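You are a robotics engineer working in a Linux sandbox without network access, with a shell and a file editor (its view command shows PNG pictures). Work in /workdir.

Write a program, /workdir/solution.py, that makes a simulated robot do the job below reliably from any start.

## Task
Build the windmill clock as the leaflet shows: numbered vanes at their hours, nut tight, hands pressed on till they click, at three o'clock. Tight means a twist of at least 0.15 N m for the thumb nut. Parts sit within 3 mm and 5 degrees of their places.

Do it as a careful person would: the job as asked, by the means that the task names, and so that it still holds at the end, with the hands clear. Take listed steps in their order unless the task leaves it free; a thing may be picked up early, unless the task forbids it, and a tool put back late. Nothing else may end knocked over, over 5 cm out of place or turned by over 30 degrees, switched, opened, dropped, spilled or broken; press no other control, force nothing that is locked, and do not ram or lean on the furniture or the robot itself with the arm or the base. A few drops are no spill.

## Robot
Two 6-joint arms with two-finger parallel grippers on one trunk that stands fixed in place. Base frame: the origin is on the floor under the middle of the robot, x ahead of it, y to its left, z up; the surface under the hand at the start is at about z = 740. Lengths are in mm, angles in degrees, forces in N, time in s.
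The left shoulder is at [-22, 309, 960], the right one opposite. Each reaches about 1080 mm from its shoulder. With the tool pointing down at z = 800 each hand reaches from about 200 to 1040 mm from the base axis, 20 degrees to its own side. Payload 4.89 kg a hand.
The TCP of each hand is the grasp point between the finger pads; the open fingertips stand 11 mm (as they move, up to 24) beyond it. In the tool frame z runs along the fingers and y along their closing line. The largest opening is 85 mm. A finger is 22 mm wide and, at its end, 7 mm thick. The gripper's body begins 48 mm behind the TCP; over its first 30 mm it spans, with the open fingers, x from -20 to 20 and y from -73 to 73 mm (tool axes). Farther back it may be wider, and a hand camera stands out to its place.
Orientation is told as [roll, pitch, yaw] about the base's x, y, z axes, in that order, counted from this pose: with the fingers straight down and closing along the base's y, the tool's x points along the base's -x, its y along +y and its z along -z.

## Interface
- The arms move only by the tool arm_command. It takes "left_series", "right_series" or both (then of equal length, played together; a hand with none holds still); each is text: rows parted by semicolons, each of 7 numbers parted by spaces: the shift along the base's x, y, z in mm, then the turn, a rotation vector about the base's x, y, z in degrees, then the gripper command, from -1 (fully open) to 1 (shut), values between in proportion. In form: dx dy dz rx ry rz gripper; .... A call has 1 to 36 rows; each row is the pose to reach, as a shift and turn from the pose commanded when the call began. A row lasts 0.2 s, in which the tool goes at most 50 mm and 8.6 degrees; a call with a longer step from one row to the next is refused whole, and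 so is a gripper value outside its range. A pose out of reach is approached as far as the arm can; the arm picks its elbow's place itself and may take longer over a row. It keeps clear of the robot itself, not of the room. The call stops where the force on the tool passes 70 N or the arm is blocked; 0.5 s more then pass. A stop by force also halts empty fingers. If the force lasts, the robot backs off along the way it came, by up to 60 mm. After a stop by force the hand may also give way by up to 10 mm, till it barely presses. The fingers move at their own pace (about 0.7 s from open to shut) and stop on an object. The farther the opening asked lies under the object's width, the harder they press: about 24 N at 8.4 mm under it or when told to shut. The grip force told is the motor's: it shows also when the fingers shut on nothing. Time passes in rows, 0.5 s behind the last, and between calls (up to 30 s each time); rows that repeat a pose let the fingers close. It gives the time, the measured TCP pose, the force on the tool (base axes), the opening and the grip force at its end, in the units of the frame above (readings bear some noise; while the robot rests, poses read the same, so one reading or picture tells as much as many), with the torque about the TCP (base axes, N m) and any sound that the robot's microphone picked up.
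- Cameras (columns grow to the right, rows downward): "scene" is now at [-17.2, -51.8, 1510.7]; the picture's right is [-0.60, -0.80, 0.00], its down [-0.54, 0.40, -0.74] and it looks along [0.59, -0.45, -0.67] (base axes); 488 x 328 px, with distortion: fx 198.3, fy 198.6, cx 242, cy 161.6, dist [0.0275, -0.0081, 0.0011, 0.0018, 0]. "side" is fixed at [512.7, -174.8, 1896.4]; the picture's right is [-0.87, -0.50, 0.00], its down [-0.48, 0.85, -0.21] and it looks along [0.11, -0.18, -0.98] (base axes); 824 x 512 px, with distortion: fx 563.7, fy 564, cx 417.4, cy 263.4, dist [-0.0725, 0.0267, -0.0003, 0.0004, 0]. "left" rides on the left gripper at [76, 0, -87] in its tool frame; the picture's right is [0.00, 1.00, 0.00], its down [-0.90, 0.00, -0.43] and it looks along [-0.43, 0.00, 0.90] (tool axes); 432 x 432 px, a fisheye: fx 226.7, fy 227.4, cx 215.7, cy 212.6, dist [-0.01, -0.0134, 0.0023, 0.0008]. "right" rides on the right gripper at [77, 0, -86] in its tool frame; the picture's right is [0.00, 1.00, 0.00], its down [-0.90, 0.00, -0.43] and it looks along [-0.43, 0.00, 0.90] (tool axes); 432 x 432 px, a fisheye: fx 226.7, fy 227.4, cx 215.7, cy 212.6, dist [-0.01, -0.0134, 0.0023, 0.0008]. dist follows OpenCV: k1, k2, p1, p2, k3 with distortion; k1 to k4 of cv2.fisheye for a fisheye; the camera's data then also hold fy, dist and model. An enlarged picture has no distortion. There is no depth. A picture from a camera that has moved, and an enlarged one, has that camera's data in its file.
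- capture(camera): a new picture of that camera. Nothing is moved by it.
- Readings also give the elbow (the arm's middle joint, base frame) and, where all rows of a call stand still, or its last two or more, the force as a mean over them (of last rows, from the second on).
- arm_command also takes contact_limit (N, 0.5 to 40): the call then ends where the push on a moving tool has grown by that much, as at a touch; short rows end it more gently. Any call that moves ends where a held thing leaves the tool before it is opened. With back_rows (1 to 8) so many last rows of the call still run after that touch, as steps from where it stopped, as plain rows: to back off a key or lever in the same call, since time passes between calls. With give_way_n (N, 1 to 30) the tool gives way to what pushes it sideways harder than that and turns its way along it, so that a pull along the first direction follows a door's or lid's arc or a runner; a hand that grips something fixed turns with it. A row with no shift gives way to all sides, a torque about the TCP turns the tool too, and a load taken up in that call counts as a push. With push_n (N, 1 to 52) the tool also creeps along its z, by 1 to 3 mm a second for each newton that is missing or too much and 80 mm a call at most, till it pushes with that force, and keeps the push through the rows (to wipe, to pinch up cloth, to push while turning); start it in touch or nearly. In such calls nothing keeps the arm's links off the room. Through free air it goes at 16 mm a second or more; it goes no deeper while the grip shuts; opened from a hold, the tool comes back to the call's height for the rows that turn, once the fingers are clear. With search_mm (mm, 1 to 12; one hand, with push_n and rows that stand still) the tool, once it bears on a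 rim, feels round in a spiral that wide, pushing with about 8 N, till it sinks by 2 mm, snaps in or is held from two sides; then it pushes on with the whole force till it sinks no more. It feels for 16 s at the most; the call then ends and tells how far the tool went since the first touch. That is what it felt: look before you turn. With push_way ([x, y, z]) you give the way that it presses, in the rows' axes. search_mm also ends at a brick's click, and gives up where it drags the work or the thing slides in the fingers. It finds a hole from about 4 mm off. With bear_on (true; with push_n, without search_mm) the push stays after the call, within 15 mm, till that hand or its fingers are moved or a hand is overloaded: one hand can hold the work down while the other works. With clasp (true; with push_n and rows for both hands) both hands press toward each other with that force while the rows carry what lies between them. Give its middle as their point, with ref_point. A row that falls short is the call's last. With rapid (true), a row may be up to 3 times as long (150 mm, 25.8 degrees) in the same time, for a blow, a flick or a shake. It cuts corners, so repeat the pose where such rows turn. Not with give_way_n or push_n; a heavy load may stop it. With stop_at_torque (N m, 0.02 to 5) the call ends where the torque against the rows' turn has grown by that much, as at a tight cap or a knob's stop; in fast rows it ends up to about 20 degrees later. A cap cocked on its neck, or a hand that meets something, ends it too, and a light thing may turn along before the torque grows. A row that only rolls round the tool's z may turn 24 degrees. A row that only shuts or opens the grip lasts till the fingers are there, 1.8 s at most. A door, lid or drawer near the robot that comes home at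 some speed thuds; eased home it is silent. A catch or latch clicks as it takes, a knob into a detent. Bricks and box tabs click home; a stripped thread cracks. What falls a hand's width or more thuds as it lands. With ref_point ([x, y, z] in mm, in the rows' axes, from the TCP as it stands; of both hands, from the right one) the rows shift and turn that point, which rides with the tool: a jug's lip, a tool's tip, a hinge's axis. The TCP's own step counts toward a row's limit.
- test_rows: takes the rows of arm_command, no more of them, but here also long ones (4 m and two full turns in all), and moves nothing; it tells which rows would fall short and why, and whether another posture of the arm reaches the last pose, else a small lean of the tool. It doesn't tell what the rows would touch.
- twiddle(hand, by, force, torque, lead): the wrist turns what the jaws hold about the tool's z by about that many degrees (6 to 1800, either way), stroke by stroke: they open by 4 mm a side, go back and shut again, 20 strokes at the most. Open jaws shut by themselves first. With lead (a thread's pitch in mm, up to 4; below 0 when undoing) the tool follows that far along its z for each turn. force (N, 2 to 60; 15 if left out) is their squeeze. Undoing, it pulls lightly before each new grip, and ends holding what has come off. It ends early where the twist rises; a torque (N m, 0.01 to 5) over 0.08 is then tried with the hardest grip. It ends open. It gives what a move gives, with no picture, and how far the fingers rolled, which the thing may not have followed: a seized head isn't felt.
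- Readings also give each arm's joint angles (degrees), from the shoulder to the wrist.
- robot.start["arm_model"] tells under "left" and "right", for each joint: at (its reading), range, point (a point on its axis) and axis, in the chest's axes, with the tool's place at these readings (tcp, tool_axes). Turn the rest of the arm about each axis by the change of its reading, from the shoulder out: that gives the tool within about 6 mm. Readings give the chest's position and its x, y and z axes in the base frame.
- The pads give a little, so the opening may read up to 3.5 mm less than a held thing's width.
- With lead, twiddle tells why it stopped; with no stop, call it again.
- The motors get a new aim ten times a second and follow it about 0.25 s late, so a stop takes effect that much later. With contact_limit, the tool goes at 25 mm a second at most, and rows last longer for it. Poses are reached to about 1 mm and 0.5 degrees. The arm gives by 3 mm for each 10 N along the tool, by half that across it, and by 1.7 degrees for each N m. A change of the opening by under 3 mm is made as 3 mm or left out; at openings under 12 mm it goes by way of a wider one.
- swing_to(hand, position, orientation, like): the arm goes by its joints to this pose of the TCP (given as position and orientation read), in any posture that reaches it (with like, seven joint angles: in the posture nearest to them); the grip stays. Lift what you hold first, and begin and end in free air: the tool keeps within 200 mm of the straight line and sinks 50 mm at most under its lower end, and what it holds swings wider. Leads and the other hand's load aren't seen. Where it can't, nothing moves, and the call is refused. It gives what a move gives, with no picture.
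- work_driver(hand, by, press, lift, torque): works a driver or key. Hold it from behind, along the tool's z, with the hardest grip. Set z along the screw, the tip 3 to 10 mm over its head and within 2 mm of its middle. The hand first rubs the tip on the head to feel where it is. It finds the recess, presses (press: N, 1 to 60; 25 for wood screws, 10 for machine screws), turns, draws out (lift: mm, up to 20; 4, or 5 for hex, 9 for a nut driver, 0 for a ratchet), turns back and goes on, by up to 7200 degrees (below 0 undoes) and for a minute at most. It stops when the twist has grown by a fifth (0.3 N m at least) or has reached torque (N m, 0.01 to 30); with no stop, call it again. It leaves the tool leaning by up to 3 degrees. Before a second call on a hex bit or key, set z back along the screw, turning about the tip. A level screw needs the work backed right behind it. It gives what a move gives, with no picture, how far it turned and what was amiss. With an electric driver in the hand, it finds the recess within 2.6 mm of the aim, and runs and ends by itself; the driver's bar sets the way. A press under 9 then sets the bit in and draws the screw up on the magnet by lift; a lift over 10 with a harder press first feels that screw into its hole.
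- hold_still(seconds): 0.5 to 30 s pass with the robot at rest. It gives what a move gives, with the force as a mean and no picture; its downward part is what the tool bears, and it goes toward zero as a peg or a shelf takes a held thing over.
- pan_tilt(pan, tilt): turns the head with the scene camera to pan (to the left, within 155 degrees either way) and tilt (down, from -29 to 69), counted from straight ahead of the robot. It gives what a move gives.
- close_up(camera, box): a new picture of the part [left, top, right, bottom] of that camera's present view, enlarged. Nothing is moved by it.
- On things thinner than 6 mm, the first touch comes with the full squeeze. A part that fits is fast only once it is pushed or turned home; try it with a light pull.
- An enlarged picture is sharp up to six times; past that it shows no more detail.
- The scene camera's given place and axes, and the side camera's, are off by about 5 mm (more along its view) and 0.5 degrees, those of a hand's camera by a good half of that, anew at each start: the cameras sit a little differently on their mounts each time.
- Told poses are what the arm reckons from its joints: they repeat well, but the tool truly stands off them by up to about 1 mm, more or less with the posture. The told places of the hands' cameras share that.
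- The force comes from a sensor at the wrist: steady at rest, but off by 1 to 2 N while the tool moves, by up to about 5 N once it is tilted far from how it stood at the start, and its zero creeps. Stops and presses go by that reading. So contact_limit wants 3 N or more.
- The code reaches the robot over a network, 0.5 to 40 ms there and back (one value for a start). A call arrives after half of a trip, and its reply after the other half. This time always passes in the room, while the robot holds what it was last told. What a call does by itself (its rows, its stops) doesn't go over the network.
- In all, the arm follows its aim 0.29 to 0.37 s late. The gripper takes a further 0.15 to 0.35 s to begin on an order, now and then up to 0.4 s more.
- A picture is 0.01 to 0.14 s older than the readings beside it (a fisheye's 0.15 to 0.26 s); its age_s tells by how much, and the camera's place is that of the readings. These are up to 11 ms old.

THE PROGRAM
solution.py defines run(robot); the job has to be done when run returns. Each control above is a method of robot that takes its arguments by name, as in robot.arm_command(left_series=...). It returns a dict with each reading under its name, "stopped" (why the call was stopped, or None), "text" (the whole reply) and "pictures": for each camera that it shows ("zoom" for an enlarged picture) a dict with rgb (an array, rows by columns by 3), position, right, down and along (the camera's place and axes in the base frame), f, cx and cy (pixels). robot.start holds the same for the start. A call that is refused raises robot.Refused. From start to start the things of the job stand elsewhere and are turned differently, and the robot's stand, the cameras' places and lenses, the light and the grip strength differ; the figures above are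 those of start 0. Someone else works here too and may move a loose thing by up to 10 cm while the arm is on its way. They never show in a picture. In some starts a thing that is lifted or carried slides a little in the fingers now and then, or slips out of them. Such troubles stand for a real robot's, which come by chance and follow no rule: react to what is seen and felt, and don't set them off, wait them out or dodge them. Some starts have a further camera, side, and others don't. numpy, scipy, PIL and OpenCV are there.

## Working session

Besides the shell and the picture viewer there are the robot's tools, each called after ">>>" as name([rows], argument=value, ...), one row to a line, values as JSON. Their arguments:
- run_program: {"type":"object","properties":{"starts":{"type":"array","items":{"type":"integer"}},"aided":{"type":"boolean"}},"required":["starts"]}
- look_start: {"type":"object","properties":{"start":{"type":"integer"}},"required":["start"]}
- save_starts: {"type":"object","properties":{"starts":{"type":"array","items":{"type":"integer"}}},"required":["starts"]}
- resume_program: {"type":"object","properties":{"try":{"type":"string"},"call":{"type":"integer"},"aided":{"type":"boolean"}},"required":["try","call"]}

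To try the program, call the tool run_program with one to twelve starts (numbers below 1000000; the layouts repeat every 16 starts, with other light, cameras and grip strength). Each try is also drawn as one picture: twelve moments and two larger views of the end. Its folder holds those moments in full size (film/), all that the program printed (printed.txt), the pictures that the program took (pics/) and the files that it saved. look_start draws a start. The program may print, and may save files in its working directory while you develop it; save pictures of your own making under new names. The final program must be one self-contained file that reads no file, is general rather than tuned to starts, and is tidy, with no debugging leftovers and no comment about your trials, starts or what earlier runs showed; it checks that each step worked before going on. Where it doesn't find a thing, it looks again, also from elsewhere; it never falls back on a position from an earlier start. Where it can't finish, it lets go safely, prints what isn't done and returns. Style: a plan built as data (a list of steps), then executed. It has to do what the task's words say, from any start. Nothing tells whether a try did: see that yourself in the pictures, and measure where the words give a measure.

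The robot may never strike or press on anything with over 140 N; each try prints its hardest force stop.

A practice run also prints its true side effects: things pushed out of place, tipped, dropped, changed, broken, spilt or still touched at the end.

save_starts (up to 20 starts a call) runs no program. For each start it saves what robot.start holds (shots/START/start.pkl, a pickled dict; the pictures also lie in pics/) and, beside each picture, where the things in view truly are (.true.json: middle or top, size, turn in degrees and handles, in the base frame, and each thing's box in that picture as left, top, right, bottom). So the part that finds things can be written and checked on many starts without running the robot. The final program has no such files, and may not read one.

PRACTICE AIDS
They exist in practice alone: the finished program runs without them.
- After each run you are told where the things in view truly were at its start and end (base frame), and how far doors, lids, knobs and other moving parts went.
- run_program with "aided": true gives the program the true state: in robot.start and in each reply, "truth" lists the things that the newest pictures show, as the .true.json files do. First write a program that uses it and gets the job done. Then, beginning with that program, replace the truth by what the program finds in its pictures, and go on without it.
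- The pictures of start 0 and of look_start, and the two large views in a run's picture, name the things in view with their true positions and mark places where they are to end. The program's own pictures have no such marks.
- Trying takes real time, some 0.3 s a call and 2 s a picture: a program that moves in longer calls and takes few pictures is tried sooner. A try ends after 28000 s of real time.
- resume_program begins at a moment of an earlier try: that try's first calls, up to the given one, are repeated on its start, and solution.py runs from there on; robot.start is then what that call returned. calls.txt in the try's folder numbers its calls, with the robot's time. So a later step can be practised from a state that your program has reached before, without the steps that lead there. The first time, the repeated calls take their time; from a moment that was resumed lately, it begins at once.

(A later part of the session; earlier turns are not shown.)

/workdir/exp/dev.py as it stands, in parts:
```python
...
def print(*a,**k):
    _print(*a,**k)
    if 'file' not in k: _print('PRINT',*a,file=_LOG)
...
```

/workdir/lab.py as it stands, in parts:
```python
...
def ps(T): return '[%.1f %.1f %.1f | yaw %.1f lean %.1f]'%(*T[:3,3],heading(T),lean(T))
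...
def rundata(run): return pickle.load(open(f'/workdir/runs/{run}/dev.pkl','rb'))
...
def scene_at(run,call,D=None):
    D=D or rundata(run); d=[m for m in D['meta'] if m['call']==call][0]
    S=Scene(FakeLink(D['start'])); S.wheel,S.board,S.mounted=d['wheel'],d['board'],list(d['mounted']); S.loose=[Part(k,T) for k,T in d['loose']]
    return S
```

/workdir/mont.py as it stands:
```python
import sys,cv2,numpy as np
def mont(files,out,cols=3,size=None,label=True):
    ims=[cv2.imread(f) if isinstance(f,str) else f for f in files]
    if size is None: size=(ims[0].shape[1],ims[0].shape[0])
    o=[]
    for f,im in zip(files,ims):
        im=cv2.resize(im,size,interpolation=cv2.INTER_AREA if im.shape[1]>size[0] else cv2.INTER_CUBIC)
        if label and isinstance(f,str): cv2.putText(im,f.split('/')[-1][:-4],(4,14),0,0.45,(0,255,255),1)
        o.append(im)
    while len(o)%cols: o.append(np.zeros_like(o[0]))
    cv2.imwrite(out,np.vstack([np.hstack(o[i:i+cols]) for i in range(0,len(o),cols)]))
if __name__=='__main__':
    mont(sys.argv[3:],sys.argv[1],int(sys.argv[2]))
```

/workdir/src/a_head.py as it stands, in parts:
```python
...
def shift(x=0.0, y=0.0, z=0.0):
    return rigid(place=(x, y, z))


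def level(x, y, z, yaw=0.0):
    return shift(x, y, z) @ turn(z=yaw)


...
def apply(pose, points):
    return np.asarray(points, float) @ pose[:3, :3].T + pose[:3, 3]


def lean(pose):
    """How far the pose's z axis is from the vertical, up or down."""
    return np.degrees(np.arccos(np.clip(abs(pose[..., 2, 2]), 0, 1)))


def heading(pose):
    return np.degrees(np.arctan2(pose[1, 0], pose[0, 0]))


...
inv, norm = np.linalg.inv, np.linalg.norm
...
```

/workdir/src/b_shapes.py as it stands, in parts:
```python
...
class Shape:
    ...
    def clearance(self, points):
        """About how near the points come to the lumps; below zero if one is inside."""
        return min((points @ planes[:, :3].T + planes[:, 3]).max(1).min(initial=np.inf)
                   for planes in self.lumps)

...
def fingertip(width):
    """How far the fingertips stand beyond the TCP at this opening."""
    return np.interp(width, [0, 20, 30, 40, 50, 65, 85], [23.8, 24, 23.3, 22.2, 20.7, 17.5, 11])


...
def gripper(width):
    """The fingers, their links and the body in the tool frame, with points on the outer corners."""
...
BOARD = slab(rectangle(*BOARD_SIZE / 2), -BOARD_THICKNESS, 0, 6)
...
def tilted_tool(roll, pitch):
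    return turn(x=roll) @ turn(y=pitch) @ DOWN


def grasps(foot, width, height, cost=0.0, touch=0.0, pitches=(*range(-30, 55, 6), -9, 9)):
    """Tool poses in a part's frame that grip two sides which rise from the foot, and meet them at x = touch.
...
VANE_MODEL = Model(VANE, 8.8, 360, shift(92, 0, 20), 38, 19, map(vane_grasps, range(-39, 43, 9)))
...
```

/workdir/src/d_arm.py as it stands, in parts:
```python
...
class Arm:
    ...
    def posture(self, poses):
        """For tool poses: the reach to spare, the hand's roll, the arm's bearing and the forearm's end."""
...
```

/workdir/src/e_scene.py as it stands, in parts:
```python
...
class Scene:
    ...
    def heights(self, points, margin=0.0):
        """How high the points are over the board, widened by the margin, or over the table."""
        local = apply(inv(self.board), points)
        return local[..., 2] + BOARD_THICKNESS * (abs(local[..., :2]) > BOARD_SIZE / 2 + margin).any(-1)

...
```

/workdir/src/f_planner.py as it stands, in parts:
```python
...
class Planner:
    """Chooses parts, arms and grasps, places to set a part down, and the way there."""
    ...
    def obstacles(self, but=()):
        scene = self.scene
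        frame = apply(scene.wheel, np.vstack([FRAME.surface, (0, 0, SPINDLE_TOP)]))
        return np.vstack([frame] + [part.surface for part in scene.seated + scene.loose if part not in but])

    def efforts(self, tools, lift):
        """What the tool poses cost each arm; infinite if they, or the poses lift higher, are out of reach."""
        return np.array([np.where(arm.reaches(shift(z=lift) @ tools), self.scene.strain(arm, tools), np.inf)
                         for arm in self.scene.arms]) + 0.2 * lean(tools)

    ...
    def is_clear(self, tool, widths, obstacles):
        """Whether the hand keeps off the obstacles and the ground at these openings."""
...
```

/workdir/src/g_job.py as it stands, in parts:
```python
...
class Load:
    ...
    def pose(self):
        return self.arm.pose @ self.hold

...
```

>>> resume_program(try="039_start112", call=192)

```text
start 112: the program ran to its end; ended at 862 s after 305 calls; force stops 0; side effects: none; picture: runs/043_start112/film.png
truly, at the start (base frame, mm): plain vane middle [439.0, -551.0, 753.0], turned -135.0 degrees; plain vane middle [743.0, -247.0, 753.0], turned -135.0 degrees; number three vane middle [902.0, -314.0, 754.0], turned 45.0 degrees; plain vane middle [345.0, -645.0, 753.0], turned -135.0 degrees; plain vane middle [789.0, -201.0, 753.0], turned 45.0 degrees; number six vane middle [392.0, -598.0, 754.0], turned 45.0 degrees; plain vane middle [934.0, -92.0, 753.0], turned 149.0 degrees; plain vane middle [856.0, -360.0, 753.0], turned -135.0 degrees; number nine vane middle [836.0, -154.0, 754.0], turned -135.0 degrees; plain vane middle [949.0, -267.0, 753.0], turned -135.0 degrees; plain vane middle [1027.0, -177.0, 749.0], turned -135.0 degrees; hub cover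 middle [562.0, -712.0, 757.0], turned 20.0 degrees; thumb nut middle [311.0, -713.0, 754.0], turned 162.0 degrees; hour hand middle [440.0, -744.0, 754.0], turned -45.0 degrees; minute hand middle [351.0, -794.0, 754.0], turned 93.0 degrees
truly, at the end (base frame, mm): plain vane middle [674.0, -549.0, 773.0], turned -164.0 degrees; plain vane middle [560.0, -485.0, 773.0], turned 106.0 degrees; number three vane middle [584.0, -526.0, 774.0], turned 135.0 degrees; plain vane middle [672.0, -371.0, 773.0], turned -14.0 degrees; plain vane middle [560.0, -437.0, 773.0], turned 75.0 degrees; number six vane middle [583.0, -395.0, 774.0], turned 45.0 degrees; plain vane middle [738.0, -435.0, 773.0], turned -74.0 degrees; plain vane middle [626.0, -549.0, 773.0], turned 165.0 degrees; number nine vane middle [714.0, -394.0, 774.0], turned -44.0 degrees; plain vane middle [624.0, -371.0, 773.0], turned 15.0 degrees; plain vane middle [1098.0, -206.0, 744.0], turned -144.0 degrees; hub cover middle [562.0, -712.0, 757.0], turned 20.0 degrees; thumb nut middle [311.0, -713.0, 754.0], turned 162.0 degrees; hour hand middle [440.0, -744.0, 754.0], turned -45.0 degrees; minute hand middle [351.0, -794.0, 754.0], turned 93.0 degrees; clock frame middle [661.0, -472.0, 787.0], turned -135.0 degrees
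set vane (plain at 11): the plain is not seen well enough to be grasped
set vane (plain at 11): the plain is not seen well enough to be grasped
set vane (plain at 11): the plain lies out of reach
set vane (plain at 11): the plain lies out of reach
set vane (plain at 11): the plain lies out of reach
set vane (plain at 11): the plain lies out of reach
set vane (plain at 11): the plain lies out of reach
reached step 12 of 22 calls 497 t 861.5 real 843
```

```bash
cd /workdir && grep -v "^     fit" runs/043_start112/log.txt | grep -v "pic " | cut -c1-230 | head -120
```

```text
STEP 12 set vane (plain at 11) call 192
  == choose (('plain', 11), '[1022.6 -178.9 749.8 | yaw -43.9 lean 17.3]', 'right', '[-56.8 -3.3 25.7 | yaw -13.0 lean 49.1]', 104.9, 21, 33, np.False_) cpu 0.1
#193 t309/8 arm_ r approach<take  (855.6 -277.4 874.2) (-13.2 -17.6 -18.1) w 32.8 F (-0.8 1.6 -0.6) Mz -0.01  
#194 t313/12 arm_ r approach<take  (951.2 -125.7 875.0) (-8.1 46.9 119.7) w 32.8 F (-0.3 3.0 -0.7) Mz -0.17  
#195 t315/14 arm_ r approach<take  (961.1 -109.8 803.1) (8.4 49.6 142.1) w 32.8 F (0.2 3.2 -0.7) Mz -0.25  
  == examine ('plain', '[1025.0 -177.9 745.7 | yaw -44.5 lean 17.6]', np.float64(0.87), '(2.5 1.1 -4.1 -0.9 -0.5 -0.6)') cpu 0.4
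  == choose None cpu 0.0
#198 t321/21 arm_ r view<inspect  (963.3 -162.7 904.8) (-14.0 -22.1 -4.9) w 32.8 F (-0.4 2.3 -0.6) Mz -0.11  
#199 t326/24 arm_ r view<inspect  (965.3 -209.8 931.4) (4.9 9.3 -137.4) w 32.8 F (-0.3 0.9 0.0) Mz -0.01  
  == examine ('plain', '[1025.1 -177.1 746.6 | yaw -44.4 lean 14.6]', np.float64(0.74), '(0.1 0.7 0.9 3.5 -0.5 0.2)') cpu 0.4
  == choose None cpu 0.0
  == raking ('right', '[1076.5 -232.6 767.4 | yaw -15.1 lean 42.0]', '(-88.2 88.6 0.0)') cpu 1.1
#202 t333/32 arm_ r rake<approach  (1009.4 -218.1 904.1) (-6.5 -23.5 7.1) w 0.0 F (-0.7 1.7 -0.1) Mz -0.08  
#203 t337/37 arm_ r rake<approach  (1052.2 -226.7 877.6) (-12.3 39.1 145.5) w 0.0 F (0.0 3.0 0.5) Mz -0.28  
#204 t339/39 arm_ r rake<approach  (1057.3 -227.0 790.1) (0.4 42.4 165.0) w 0.0 F (0.0 3.4 0.2) Mz -0.32  
#205 t341/43 arm_ r rake<approach {'contact_limit': 5} (1076.3 -232.4 767.5) (0.4 42.4 165.0) w 0.0 F (0.0 3.0 0.0) Mz -0.28  
#206 t343/50 arm_ r rake<approach {'contact_limit': 5} (1059.3 -214.9 768.7) (0.4 42.4 165.0) w 0.0 F (0.2 3.0 -0.1) Mz -0.28  STOP stopped in row 7 (right hand): the force on the tool changed by as much as was asked; the commande
#207 t345/51 arm_ r rake<approach  (1036.7 -209.8 793.3) (0.4 42.4 165.0) w 0.0 F (0.7 2.8 -0.3) Mz -0.27  
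#208 t350/56 arm_ r view<survey  (907.8 -235.5 1062.9) (-9.3 -17.1 23.8) w 0.0 F (-0.1 1.3 -0.4) Mz -0.06  
#209 t352/59 arm_ r view<survey  (847.5 -248.1 1152.0) (8.6 -4.8 -45.3) w 0.0 F (-0.2 0.7 -0.4) Mz -0.01  
  == survey ((np.float64(19.789794575516577), np.float64(350.0), 0), [('minute hand', '[400.1 -791.3 749.8 | yaw -177.4 lean 0.0]', np.float64(0.88)), ('nut', '[310.0 -712.8 749.8 | yaw -48.5 lean 0.0]', np.float64(0.84)), ('hour 
  == choose None cpu 0.0
#215 t370/93 arm_ r view<inspect  (967.7 -197.9 930.8) (6.7 8.1 -125.0) w 0.0 F (-0.6 0.6 0.3) Mz -0.01  
  == examine ('plain', '[1020.9 -158.7 743.6 | yaw -53.5 lean 12.8]', np.float64(0.87), '(0.0 0.5 -1.4 -1.3 0.3 -0.7)') cpu 0.3
  == choose None cpu 0.0
  == raking ('right', '[968.2 -99.9 768.4 | yaw -135.1 lean 18.0]', '(24.7 -24.8 0.0)') cpu 1.0
#218 t377/103 arm_ r rake<approach  (962.9 -119.6 882.4) (6.2 -15.4 21.0) w 0.0 F (-0.5 0.8 0.4) Mz -0.02  
#219 t379/104 arm_ r rake<approach  (962.2 -106.7 796.7) (0.1 -17.6 44.8) w 0.0 F (-0.8 0.5 0.3) Mz -0.02  
#220 t382/106 arm_ r rake<approach {'contact_limit': 5} (968.9 -100.9 768.6) (0.1 -17.6 44.8) w 0.0 F (-0.5 0.0 0.7) Mz 0.01  
#221 t384/111 arm_ r rake<approach {'contact_limit': 5} (993.5 -125.6 768.3) (0.1 -17.6 44.8) w 0.0 F (-1.0 0.8 0.4) Mz -0.04  
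#222 t385/113 arm_ r rake<approach  (985.9 -132.9 802.4) (0.1 -17.6 44.8) w 0.0 F (-0.5 0.4 -0.1) Mz -0.04  
#223 t389/116 arm_ r view<survey  (844.3 -244.5 1152.5) (8.8 -5.0 -45.3) w 0.0 F (-0.3 0.4 -0.3) Mz 0.0  
  == survey ((np.float64(14.931638773598694), np.float64(350.0), 0), [('plain', '[1043.6 -169.0 740.8 | yaw -52.7 lean 0.0]', np.float64(0.89)), ('minute hand', '[400.1 -791.3 749.8 | yaw -177.4 lean 0.0]', np.float64(0.88)), ('nu
  == choose None cpu 0.0
#229 t407/145 arm_ r view<inspect  (1006.5 -213.3 931.3) (17.7 -9.6 -46.8) w 0.0 F (-0.5 0.9 0.1) Mz -0.05  
  == examine ('plain', '[1044.0 -168.3 740.8 | yaw -52.7 lean 0.0]', np.float64(0.87), '(0.4 0.6 -0.0 -0.0 0.0 -0.0)') cpu 0.1
  == choose None cpu 0.0
  == raking ('right', '[1041.4 -245.9 777.4 | yaw 179.9 lean 30.0]', '(0.1 35.0 0.0)') cpu 1.1
#232 t413/151 arm_ r rake<approach  (1026.9 -246.0 803.2) (0.3 -29.6 -0.3) w 0.0 F (-0.4 1.9 0.3) Mz -0.11  
#233 t415/154 arm_ r rake<approach {'contact_limit': 5} (1042.5 -246.3 777.6) (0.3 -29.6 -0.3) w 0.0 F (-0.3 2.4 0.1) Mz -0.16  
#234 t418/156 arm_ r rake<approach {'contact_limit': 5} (1042.7 -211.5 777.8) (0.3 -29.6 -0.3) w 0.0 F (0.1 1.8 -0.3) Mz -0.13  
#235 t419/157 arm_ r rake<approach  (1024.5 -211.2 808.1) (0.3 -29.6 -0.3) w 0.0 F (0.1 2.2 -0.8) Mz -0.16  
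#236 t422/160 arm_ r view<survey  (848.6 -249.6 1153.1) (8.9 -5.1 -45.3) w 0.0 F (-0.5 1.0 -0.9) Mz -0.01  
  == survey ((np.float64(21.940569029354865), np.float64(350.0), 0), [('plain', '[1043.8 -169.1 740.7 | yaw -52.7 lean 0.0]', np.float64(0.89)), ('minute hand', '[400.1 -791.3 749.8 | yaw -177.4 lean 0.0]', np.float64(0.88)), ('nu
  == choose None cpu 0.0
#242 t440/190 arm_ r view<inspect  (1007.0 -214.0 930.1) (17.7 -9.6 -46.7) w 0.0 F (-0.6 1.3 0.5) Mz -0.06  
  == examine ('plain', '[1043.6 -168.3 740.7 | yaw -52.7 lean 0.0]', np.float64(0.87), '(-0.2 0.8 -0.0 0.0 0.0 0.0)') cpu 0.0
  == choose None cpu 0.0
  == raking ('right', '[1060.3 -248.4 777.0 | yaw 164.9 lean 36.0]', '(-9.0 33.8 0.0)') cpu 1.0
#245 t444/197 arm_ r rake<approach  (1043.9 -244.5 801.5) (0.1 -35.8 -15.3) w 0.0 F (-0.1 2.6 0.3) Mz -0.19  
#246 t447/199 arm_ r rake<approach {'contact_limit': 5} (1061.0 -249.0 776.9) (0.1 -35.7 -15.3) w 0.0 F (-0.5 2.8 0.1) Mz -0.22  
#247 t449/201 arm_ r rake<approach {'contact_limit': 5} (1052.0 -214.8 777.1) (0.1 -35.7 -15.3) w 0.0 F (0.1 2.5 -0.7) Mz -0.21  
#248 t450/203 arm_ r rake<approach  (1032.6 -209.6 805.3) (0.1 -35.8 -15.3) w 0.0 F (0.2 2.3 -0.3) Mz -0.2  
#249 t453/206 arm_ r view<survey  (848.3 -249.3 1152.7) (8.7 -4.8 -45.6) w 0.0 F (0.0 0.9 -0.6) Mz -0.01  
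  == survey ((np.float64(21.77483601922079), np.float64(350.0), 0), [('plain', '[1043.9 -169.1 740.7 | yaw -52.6 lean 0.0]', np.float64(0.88)), ('minute hand', '[400.1 -791.3 749.8 | yaw -177.4 lean 0.0]', np.float64(0.88)), ('nut
  == choose None cpu 0.0
#255 t468/235 arm_ r view<inspect  (1006.9 -213.6 930.3) (17.4 -9.5 -46.6) w 0.0 F (-0.5 1.0 0.0) Mz -0.03  
  == examine ('plain', '[1044.1 -168.3 740.7 | yaw -52.7 lean 0.0]', np.float64(0.89), '(0.1 0.9 -0.0 0.0 0.0 -0.1)') cpu 0.0
  == choose None cpu 0.0
  == raking ('right', '[1060.8 -248.4 776.9 | yaw -15.1 lean 36.0]', '(-9.0 33.8 0.0)') cpu 0.7
#258 t474/242 arm_ r rake<approach  (1032.4 -234.3 893.2) (-28.9 8.5 94.8) w 0.0 F (0.1 2.3 0.2) Mz -0.16  
#259 t477/246 arm_ r rake<approach  (1044.4 -244.2 801.7) (0.0 36.3 164.9) w 0.0 F (0.4 2.7 -0.1) Mz -0.23  
#260 t480/249 arm_ r rake<approach {'contact_limit': 5} (1061.4 -249.1 777.4) (0.0 36.3 164.9) w 0.0 F (0.0 2.7 0.1) Mz -0.21  
#261 t482/251 arm_ r rake<approach {'contact_limit': 5} (1052.5 -215.4 776.9) (0.0 36.2 164.9) w 0.0 F (-0.1 2.3 -0.4) Mz -0.19  
#262 t483/253 arm_ r rake<approach  (1032.8 -209.3 805.0) (0.0 36.3 164.9) w 0.0 F (0.3 2.7 -0.5) Mz -0.23  
PRINT set vane (plain at 11): the plain is not seen well enough to be grasped
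#263 t488/259 arm_ r view<find_wheel  (844.5 -328.9 913.8) (-11.4 -15.6 21.6) w 0.0 F (0.2 1.2 -0.2) Mz -0.07  
#264 t493/265 arm_ r view<find_wheel  (657.1 -448.3 951.9) (3.3 1.5 -124.6) w 0.0 F (-0.4 0.4 -0.3) Mz 0.01  
#265 t495/267 arm_ r view<find_wheel  (616.9 -473.8 960.7) (0.4 0.4 -155.3) w 0.0 F (-0.2 0.1 -0.5) Mz 0.0  
  == find_wheel [647.7 -459.4 749.8 | yaw -44.6 lean 0.0] cpu 2.4
#268 t502/277 arm_ r view<amiss  (621.3 -486.5 941.6) (13.6 -14.4 -46.3) w 0.0 F (-0.4 1.5 0.2) Mz -0.05  
  == amiss [] cpu 0.6
STEP 12 set vane (plain at 11) call 280
#281 t507/289 arm_ r view<survey  (849.5 -249.3 1152.0) (8.8 -5.0 -45.6) w 0.0 F (-0.7 0.3 -0.3) Mz -0.02  
  == survey ((np.float64(21.833278761176132), np.float64(350.0), 0), [('plain', '[1044.0 -169.0 740.7 | yaw -52.6 lean 0.0]', np.float64(0.89)), ('minute hand', '[400.1 -791.3 749.8 | yaw -177.4 lean 0.0]', np.float64(0.88)), ('nu
  == choose None cpu 0.0
#287 t517/308 arm_ r view<inspect  (1007.1 -213.4 929.9) (17.4 -9.5 -46.7) w 0.0 F (-0.2 0.9 0.0) Mz -0.04  
  == examine ('plain', '[1043.7 -168.3 740.7 | yaw -52.7 lean 0.0]', np.float64(0.88), '(-0.3 0.6 -0.0 0.0 0.0 -0.1)') cpu 0.0
  == choose None cpu 0.0
  == raking ('right', '[1041.1 -245.9 777.3 | yaw 179.9 lean 30.0]', '(0.1 35.0 0.0)') cpu 0.6
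#290 t522/314 arm_ r rake<approach  (1026.7 -246.5 803.4) (0.3 -29.7 -0.3) w 0.0 F (0.4 1.9 0.2) Mz -0.12  
#291 t524/317 arm_ r rake<approach {'contact_limit': 5} (1041.8 -246.8 778.0) (0.4 -29.7 -0.3) w 0.0 F (0.0 2.0 0.2) Mz -0.14  
#292 t527/321 arm_ r rake<approach {'contact_limit': 5} (1041.8 -211.8 777.6) (0.3 -29.7 -0.3) w 0.0 F (0.0 1.4 -0.4) Mz -0.09  
#293 t528/322 arm_ r rake<approach  (1024.4 -212.0 808.0) (0.4 -29.8 -0.3) w 0.0 F (0.4 1.9 -0.3) Mz -0.13  
#294 t531/325 arm_ r view<survey  (848.7 -249.3 1152.2) (8.8 -5.2 -45.3) w 0.0 F (-0.1 0.7 -0.6) Mz -0.02  
  == survey ((np.float64(21.823760280234783), np.float64(350.0), 0), [('plain', '[1043.9 -169.3 740.7 | yaw -52.7 lean 0.0]', np.float64(0.88)), ('minute hand', '[400.1 -791.3 749.8 | yaw -177.4 lean 0.0]', np.float64(0.88)), ('nu
  == choose None cpu 0.0
#300 t548/356 arm_ r view<inspect  (1006.9 -213.5 930.2) (17.8 -9.7 -46.8) w 0.0 F (-0.4 1.0 -0.1) Mz -0.04  
  == examine ('plain', '[1044.0 -168.3 740.7 | yaw -52.6 lean 0.0]', np.float64(0.88), '(0.1 1.0 -0.0 -0.0 0.0 0.0)') cpu 0.0
  == choose None cpu 0.0
  == raking ('right', '[1060.7 -251.0 776.9 | yaw -165.2 lean 36.0]', '(-9.0 33.8 0.0)') cpu 1.0
#303 t554/363 arm_ r rake<approach  (1044.3 -256.1 801.4) (0.4 -35.5 14.9) w 0.0 F (0.1 1.9 0.8) Mz -0.13  
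#304 t556/365 arm_ r rake<approach {'contact_limit': 5} (1061.0 -251.5 777.4) (0.3 -35.5 14.8) w 0.0 F (-0.1 2.0 0.4) Mz -0.16  
#305 t558/368 arm_ r rake<approach {'contact_limit': 5} (1052.6 -217.5 777.5) (0.4 -35.5 14.8) w 0.0 F (0.3 1.3 0.0) Mz -0.1  
#306 t560/369 arm_ r rake<approach  (1032.5 -223.4 805.5) (0.3 -35.6 14.8) w 0.0 F (0.4 1.9 0.2) Mz -0.14  
#307 t563/372 arm_ r view<survey  (848.5 -249.7 1151.9) (8.9 -5.1 -45.4) w 0.0 F (-0.4 0.2 -0.1) Mz -0.01  
  == survey ((np.float64(21.808409210732666), np.float64(350.0), 0), [('plain', '[1043.9 -169.2 740.6 | yaw -52.7 lean 0.0]', np.float64(0.89)), ('minute hand', '[400.1 -791.3 749.8 | yaw -177.4 lean 0.0]', np.float64(0.88)), ('nu
  == choose None cpu 0.0
#313 t580/401 arm_ r view<inspect  (1007.0 -214.0 930.4) (17.9 -9.5 -46.8) w 0.0 F (-0.4 0.9 -0.2) Mz -0.06  
  == examine ('plain', '[1043.8 -168.3 740.6 | yaw -52.7 lean 0.0]', np.float64(0.88), '(-0.1 0.9 -0.0 0.0 0.0 -0.0)') cpu 0.1
  == choose None cpu 0.0
  == raking ('right', '[980.3 -134.1 768.3 | yaw -120.1 lean 30.0]', '(30.3 -17.6 0.0)') cpu 1.0
#316 t586/409 arm_ r rake<approach  (973.5 -147.7 794.7) (0.2 -29.5 59.8) w 0.0 F (-0.3 0.1 0.7) Mz 0.01  
#317 t589/411 arm_ r rake<approach {'contact_limit': 5} (981.1 -134.7 768.1) (0.2 -29.5 59.8) w 0.0 F (-0.5 0.2 0.5) Mz -0.02  
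#318 t591/414 arm_ r rake<approach {'contact_limit': 5} (1011.0 -152.0 770.2) (0.3 -29.6 59.8) w 0.0 F (-2.4 0.4 4.4) Mz -0.03  
#319 t592/416 arm_ r rake<approach  (1002.6 -167.6 798.6) (0.2 -29.6 59.8) w 0.0 F (-0.1 0.4 0.0) Mz -0.01  
#320 t596/420 arm_ r view<survey  (848.9 -249.7 1152.1) (8.7 -4.9 -45.5) w 0.0 F (-0.7 0.2 -0.2) Mz -0.01  
  == survey ((np.float64(21.787479121267086), np.float64(350.0), 0), [('plain', '[1052.7 -172.1 740.6 | yaw -52.5 lean 0.0]', np.float64(0.89)), ('minute hand', '[400.1 -791.3 749.8 | yaw -177.4 lean 0.0]', np.float64(0.88)), ('nu
  == choose None cpu 0.0
#326 t615/454 arm_ r view<inspect  (1015.7 -216.3 930.2) (17.6 -9.7 -46.9) w 0.0 F (-0.4 0.6 0.0) Mz -0.02  
  == examine ('plain', '[1052.3 -171.3 740.6 | yaw -52.5 lean 0.0]', np.float64(0.88), '(-0.4 0.8 -0.0 0.0 0.0 -0.0)') cpu 0.1
  == choose None cpu 0.0
  == raking ('right', '[986.8 -136.0 768.2 | yaw 59.9 lean 30.0]', '(30.3 -17.6 0.0)') cpu 1.0
#329 t620/462 arm_ r rake<approach  (980.3 -149.4 794.5) (0.2 30.4 -120.1) w 0.0 F (-0.4 0.0 0.8) Mz -0.01  
#330 t623/465 arm_ r rake<approach {'contact_limit': 5} (987.7 -136.4 768.3) (0.2 30.3 -120.1) w 0.0 F (-0.2 0.3 0.6) Mz 0.0  
#331 t625/468 arm_ r rake<approach {'contact_limit': 5} (1017.6 -154.3 769.8) (0.2 30.4 -120.1) w 0.0 F (-1.8 0.5 2.9) Mz -0.03  
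#332 t626/470 arm_ r rake<approach  (1008.9 -169.6 798.7) (0.3 30.4 -120.1) w 0.0 F (0.1 0.4 0.0) Mz 0.0  
#333 t630/474 arm_ r view<survey  (850.7 -250.5 1152.6) (8.6 -4.9 -45.5) w 0.0 F (-0.2 0.2 -0.5) Mz 0.0  
  == survey ((np.float64(24.210201725851856), np.float64(350.0), 0), [('plain', '[1061.2 -176.4 740.6 | yaw -52.7 lean 0.0]', np.float64(0.89)), ('minute hand', '[400.1 -791.3 749.8 | yaw -177.4 lean 0.0]', np.float64(0.88)), ('nu
  == choose None cpu 0.0
```

View /workdir/runs/043_start112/film.png

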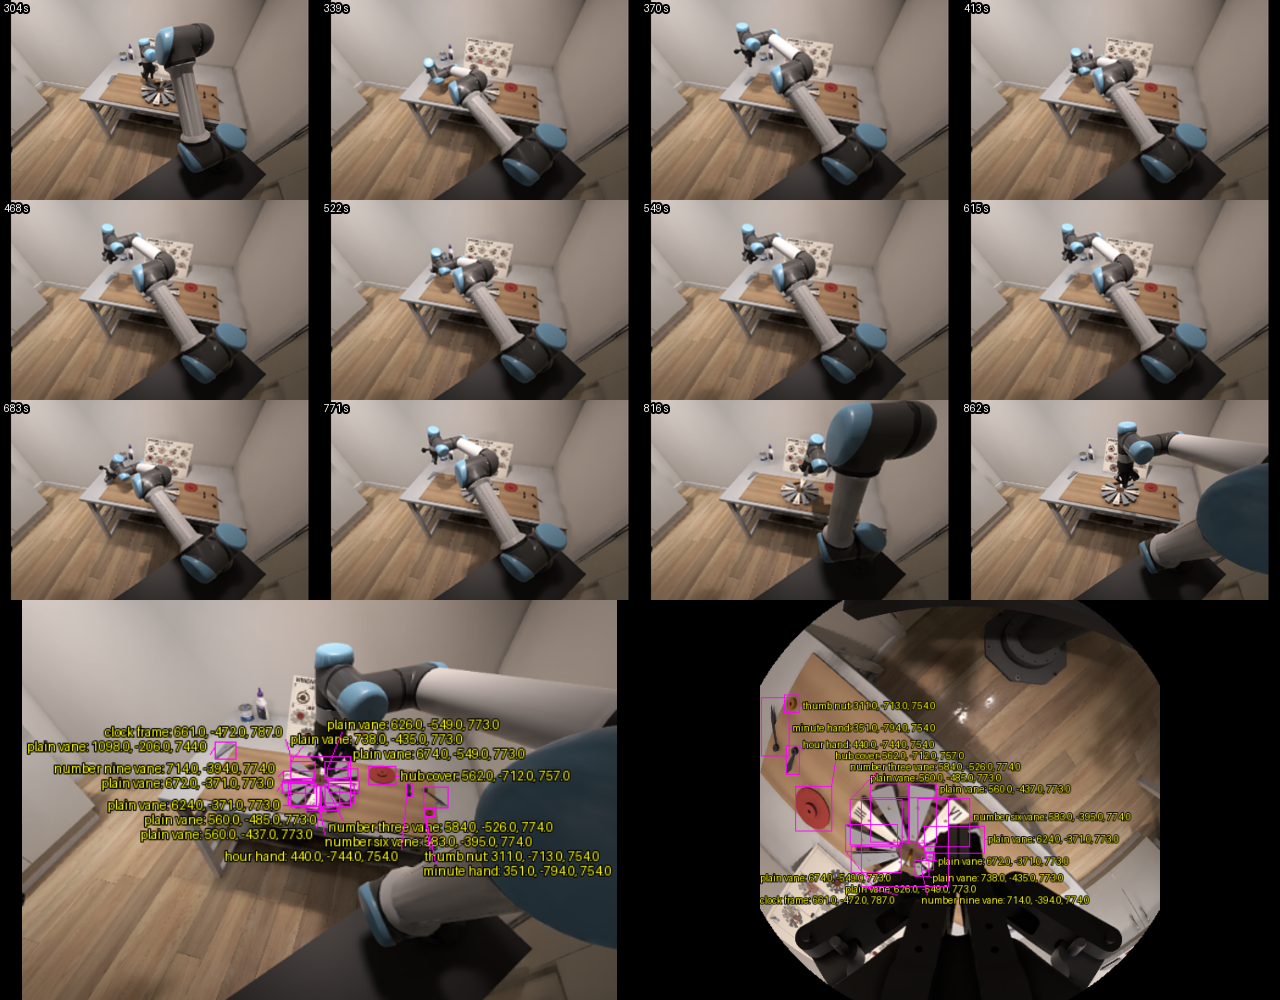

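```bash
cd /workdir && cat tmp/q5.py; cat > tmp/q6.py <<'EOF'
from lab import *
run='043_start112'; D=rundata(run)
calls=[m['call'] for m in D['meta']][:4]; print(calls)
S=scene_at(run,calls[1],D); P=Planner(S)
part=[p for p in S.loose if p.kind=='plain'][0]
print(ps(part.pose), ps(inv(S.board)@part.pose), (inv(S.board)@part.pose).round(2))
for a in S.arms: print(a.side,a.base,a.length,a.knuckle,a.hand_length,a.offset)
loc=inv(S.board)@part.pose
for x in (-55,-39,-21,-3,15,33,50):
    w=(32.3+.3*x)/2
    print(x,[apply(loc,(x,s*w,z)).round(1)[1:].tolist() for s in (-1,1) for z in (0,8.8)])
M=VANE_MODEL; picks=part.pose@M.tools; e=P.efforts(picks,35)+M.costs
print(np.isfinite(e).sum(1))
obs=P.obstacles(but=[part]); edge=apply(S.board,BOARD.points)
rows=[]
for a in (0,1):
  for g in np.flatnonzero(np.isfinite(e[a])):
    G_=M.grasps[g]; t=picks[g]
    near=apply(inv(t),edge)
    rows.append((e[a,g],S.arms[a].side,ps(G_.tool@shift(z=fingertip(G_.width))),G_.width,G_.opening,[round(S.heights(apply(t,gripper(w).points),1.5).min(),1) for w in (G_.width,G_.opening)],[round(gripper(w).clearance(near),1) for w in (G_.width,G_.opening)],round(lean(t)),P.is_clear(t,(G_.width,G_.opening),obs)))
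rows.sort(key=lambda r:-min(r[5]))
for r in rows[:25]: print(*r)
EOF
python3 < tmp/q6.py
```

```text
from lab import *
R='039_start112'; D=rundata(R)
S=scene_at(R,201,D); P=Planner(S)
part=[p for p in S.loose if p.kind=='plain'][0]
for k in range(3):
    t=time.time(); arm,tool,stroke=P.raking(part); print(arm.side,ps(tool),tool[:3,2].round(2),stroke.round(),'%.1f s'%(time.time()-t), ps(inv(S.board)@tool@shift(z=24)))
    S.loose.remove(part); part=Part('plain',shift(*stroke-8*unit(stroke))@part.pose); S.loose.append(part)
    c=P.choose('plain',11); print(ps(part.pose),c[2] and (c[1].side,ps(c[2].tool),c[2].cost))
    if c[2]: break
[197, 201, 211, 212]
[1025.0 -177.9 745.7 | yaw -44.5 lean 17.6] [66.5 464.8 -4.2 | yaw 0.7 lean 17.6] [[ 1.0000e+00  0.0000e+00 -4.0000e-02  6.6500e+01]
 [ 1.0000e-02  9.5000e-01  3.0000e-01  4.6476e+02]
 [ 4.0000e-02 -3.0000e-01  9.5000e-01 -4.1500e+00]
 [ 0.0000e+00  0.0000e+00  0.0000e+00  1.0000e+00]]
right [  60.2 -420.2  960.3] 816.9381978809022 100.0353890320383 241.99999999999997 134.02008
left [ 60.2 419.8 960.3] 816.9939575540145 100.0011155042761 241.89999999999998 -134.15451000000004
-55 [[456.6, -4.1], [459.2, 4.2], [471.7, -8.9], [474.3, -0.5]]
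-39 [[454.5, -2.7], [457.1, 5.6], [474.1, -8.9], [476.8, -0.5]]
-21 [[452.1, -1.2], [454.8, 7.2], [476.9, -9.0], [479.6, -0.6]]
-3 [[449.7, 0.4], [452.4, 8.8], [479.7, -9.0], [482.3, -0.6]]
15 [[447.4, 2.0], [450.0, 10.4], [482.5, -9.0], [485.1, -0.6]]
33 [[445.0, 3.6], [447.6, 12.0], [485.3, -9.1], [487.9, -0.7]]
50 [[442.8, 5.1], [445.4, 13.5], [487.9, -9.1], [490.5, -0.7]]
[3 0]
126.67664912496933 right [-39.0 -0.0 9.0 | yaw -18.9 lean 50.5] 21 33 [np.float64(-5.9), np.float64(-5.3)] [np.float64(-1.9), np.float64(-0.4)] 50 False
124.4208137090888 right [-30.0 0.0 8.6 | yaw -18.9 lean 50.5] 23 35 [np.float64(-5.9), np.float64(-5.3)] [np.float64(-2.3), np.float64(0.5)] 50 False
122.16497829320828 right [-21.0 0.0 8.2 | yaw -18.9 lean 50.5] 26 38 [np.float64(-5.9), np.float64(-5.3)] [np.float64(-3.9), np.float64(2.0)] 50 False
```

```bash
cd /workdir && sed -n 60,85p src/d_arm.py; cat > tmp/q7.py <<'EOF'
from lab import *
run='043_start112'; D=rundata(run)
S=scene_at(run,201,D); P=Planner(S)
part=[p for p in S.loose if p.kind=='plain'][0]
def terms(arm,pose):
    po=arm.posture(pose); kn=po.forearm; return 'spare %.0f kz %.0f roll %.0f'%(arm.length-norm(kn-arm.base),kn[2],po.roll)
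for arm in S.arms:
  print(arm.side)
  for facing in (90,105,120,135,150):
    for pitch in (36,42,48,54,60):
        frame=level(*apply(S.board,(138,466,-7)),heading(S.board)+180)
        out=[]
        for f,p in ((facing,pitch),(facing,-pitch),(-facing,pitch),(-facing,-pitch)):
            t=frame@level(0,0,0,f)@tilted_tool(0,p)@shift(11*np.sign(p),0,-24)
            out.append((arm.length-norm(arm.posture(t).forearm-arm.base),terms(arm,t),t[:3,2].round(2)))
        print(facing,pitch,*max(out,key=lambda o:o[0])[1:])
print('grasps')
for arm in S.arms:
  for x in (-39,-21,-3,15,33):
    for pitch in (42,48,54,60):
      for roll in (-18,-9,0,9,18):
        for flip in (0,180):
         for s in (1,-1):
          t=part.pose@level(x,0,4+11*np.sin(np.radians(pitch)),flip)@tilted_tool(roll,s*pitch)@shift(z=-23)
          po=arm.posture(t)
          if arm.length-norm(po.forearm-arm.base)>9 and abs(po.roll)<166:
            w=32.3+.3*x; print(arm.side,x,s*pitch,roll,flip,terms(arm,t),'ground %.1f %.1f'%tuple(S.heights(apply(t,gripper(round(k)).points),1.5).min() for k in (w,w+10)))
EOF
python3 < tmp/q7.py | head -120
```

```text
    def reaches(self, poses, spare=SPARE_REACH, wrist=WRIST_LIMIT):
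        posture = self.posture(poses)
        return (posture.spare >= spare) & (abs(posture.roll) <= wrist)

    def line(self, start, end, step=45.0):
        """Poses from start to end, a row apart; the wrist turns the way that its range allows."""
        def split(pose):
            axis = np.cross([0, 0, -1], pose[:3, 2])
            tilt, posture = unit(axis) * lean(pose), self.posture(pose)
            return tilt, heading(turn(*-tilt) @ pose @ DOWN), posture.roll + posture.bearing

        (tilt0, yaw0, round0), (tilt1, yaw1, round1) = split(start), split(end)
        spin = round1 - round0 + wrapped(yaw1 - yaw0 - (round1 - round0))
        travel = end[:3, 3] - start[:3, 3]
        count = 1 + int(max(norm(travel) / step, np.hypot(spin, norm(tilt1 - tilt0)) / 7.8))
        return [shift(*(start[:3, 3] + s * travel)) @ turn(*(tilt0 + s * (tilt1 - tilt0)))
                @ turn(z=yaw0 + s * spin) @ DOWN for s in np.arange(1, count + 1) / count]

    def follow(self, poses, **options):
        """Goes through the poses, one a row. Returns why it stopped early, or None."""
        poses = list(poses) + [poses[-1]]
        command = 1 - 2 * np.clip(self.opening / FULL_OPENING, 0, 1)
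        while poses:
            rows = [difference(pose, self.aim) for pose in poses[:36]]
            rows = list(itertools.takewhile(lambda row: norm(row[3:]) < 150, rows))
            text = "; ".join(" ".join(f"{v:.3f}" for v in (*row, command)) for row in rows)
right
90 36 spare -0 kz 921 roll 42 [ 0.42  0.41 -0.81]
90 42 spare 12 kz 897 roll -140 [ 0.47  0.47 -0.74]
90 48 spare 20 kz 871 roll -142 [ 0.53  0.52 -0.67]
90 54 spare 25 kz 842 roll -144 [ 0.57  0.57 -0.59]
90 60 spare 24 kz 812 roll -148 [ 0.61  0.61 -0.5 ]
105 36 spare 14 kz 912 roll 26 [ 0.51  0.29 -0.81]
105 42 spare 28 kz 887 roll 25 [ 0.58  0.33 -0.74]
105 48 spare 37 kz 861 roll 23 [ 0.64  0.37 -0.67]
105 54 spare 43 kz 832 roll 21 [ 0.7   0.4  -0.59]
105 60 spare 44 kz 803 roll 18 [ 0.75  0.43 -0.5 ]
120 36 spare 20 kz 907 roll 11 [ 0.57  0.15 -0.81]
120 42 spare 34 kz 882 roll 10 [ 0.65  0.17 -0.74]
120 48 spare 44 kz 856 roll 10 [ 0.72  0.19 -0.67]
120 54 spare 50 kz 828 roll 9 [ 0.78  0.21 -0.59]
120 60 spare 52 kz 799 roll 8 [ 0.84  0.22 -0.5 ]
135 36 spare 16 kz 906 roll -3 [ 0.59 -0.   -0.81]
135 42 spare 30 kz 881 roll -3 [ 0.67 -0.   -0.74]
135 48 spare 39 kz 855 roll -3 [ 0.74 -0.   -0.67]
135 54 spare 45 kz 827 roll -3 [ 0.81 -0.   -0.59]
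135 60 spare 47 kz 799 roll -2 [ 0.87 -0.   -0.5 ]
150 36 spare 4 kz 908 roll -18 [ 0.57 -0.15 -0.81]
150 42 spare 16 kz 884 roll -17 [ 0.65 -0.17 -0.74]
150 48 spare 23 kz 857 roll -15 [ 0.72 -0.19 -0.67]
150 54 spare 27 kz 830 roll -14 [ 0.78 -0.21 -0.59]
150 60 spare 27 kz 801 roll -12 [ 0.84 -0.23 -0.5 ]
left
90 36 spare -258 kz 949 roll -105 [ 0.42  0.41 -0.81]
90 42 spare -257 kz 931 roll -105 [ 0.47  0.47 -0.74]
90 48 spare -256 kz 910 roll -105 [ 0.53  0.52 -0.67]
90 54 spare -257 kz 887 roll -105 [ 0.57  0.57 -0.59]
90 60 spare -259 kz 861 roll -107 [ 0.61  0.61 -0.5 ]
105 36 spare -225 kz 932 roll 57 [ 0.51  0.29 -0.81]
105 42 spare -220 kz 910 roll 56 [ 0.58  0.33 -0.74]
105 48 spare -217 kz 885 roll 54 [ 0.64  0.37 -0.67]
105 54 spare -217 kz 858 roll 52 [ 0.7   0.4  -0.59]
105 60 spare -221 kz 827 roll 48 [ 0.75  0.43 -0.5 ]
120 36 spare -197 kz 919 roll 40 [ 0.57  0.15 -0.81]
120 42 spare -189 kz 895 roll 38 [ 0.65  0.17 -0.74]
120 48 spare -184 kz 869 roll 36 [ 0.72  0.19 -0.67]
120 54 spare -183 kz 841 roll 34 [ 0.78  0.21 -0.59]
120 60 spare -185 kz 810 roll 30 [ 0.84  0.22 -0.5 ]
135 36 spare -175 kz 911 roll 25 [ 0.59 -0.   -0.81]
135 42 spare -164 kz 886 roll 23 [ 0.67 -0.   -0.74]
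135 48 spare -156 kz 860 roll 22 [ 0.74 -0.   -0.67]
135 54 spare -153 kz 832 roll 20 [ 0.81 -0.   -0.59]
135 60 spare -153 kz 803 roll 17 [ 0.87 -0.   -0.5 ]
150 36 spare -160 kz 907 roll 10 [ 0.57 -0.15 -0.81]
150 42 spare -147 kz 882 roll 10 [ 0.65 -0.17 -0.74]
150 48 spare -137 kz 855 roll 9 [ 0.72 -0.19 -0.67]
150 54 spare -131 kz 828 roll 8 [ 0.78 -0.21 -0.59]
150 60 spare -129 kz 799 roll 7 [ 0.84 -0.23 -0.5 ]
grasps
right -39 42 -18 180 spare 16 kz 902 roll 126 ground -3.5 -3.0
right -39 -42 18 0 spare 16 kz 902 roll -54 ground -3.5 -3.0
right -39 48 -18 180 spare 16 kz 876 roll 128 ground -3.5 -3.0
right -39 -48 18 0 spare 16 kz 876 roll -52 ground -3.5 -3.0
right -39 54 -18 180 spare 13 kz 848 roll 131 ground -2.5 -3.0
right -39 -54 18 0 spare 13 kz 848 roll -49 ground -3.4 -3.0
right -21 42 -18 180 spare 9 kz 902 roll 127 ground -2.5 -1.9
right -21 -42 18 0 spare 9 kz 902 roll -53 ground -2.5 -1.9
right -21 48 -18 180 spare 10 kz 876 roll 129 ground -2.5 -1.9
right -21 -48 18 0 spare 10 kz 876 roll -51 ground -2.5 -1.9
```

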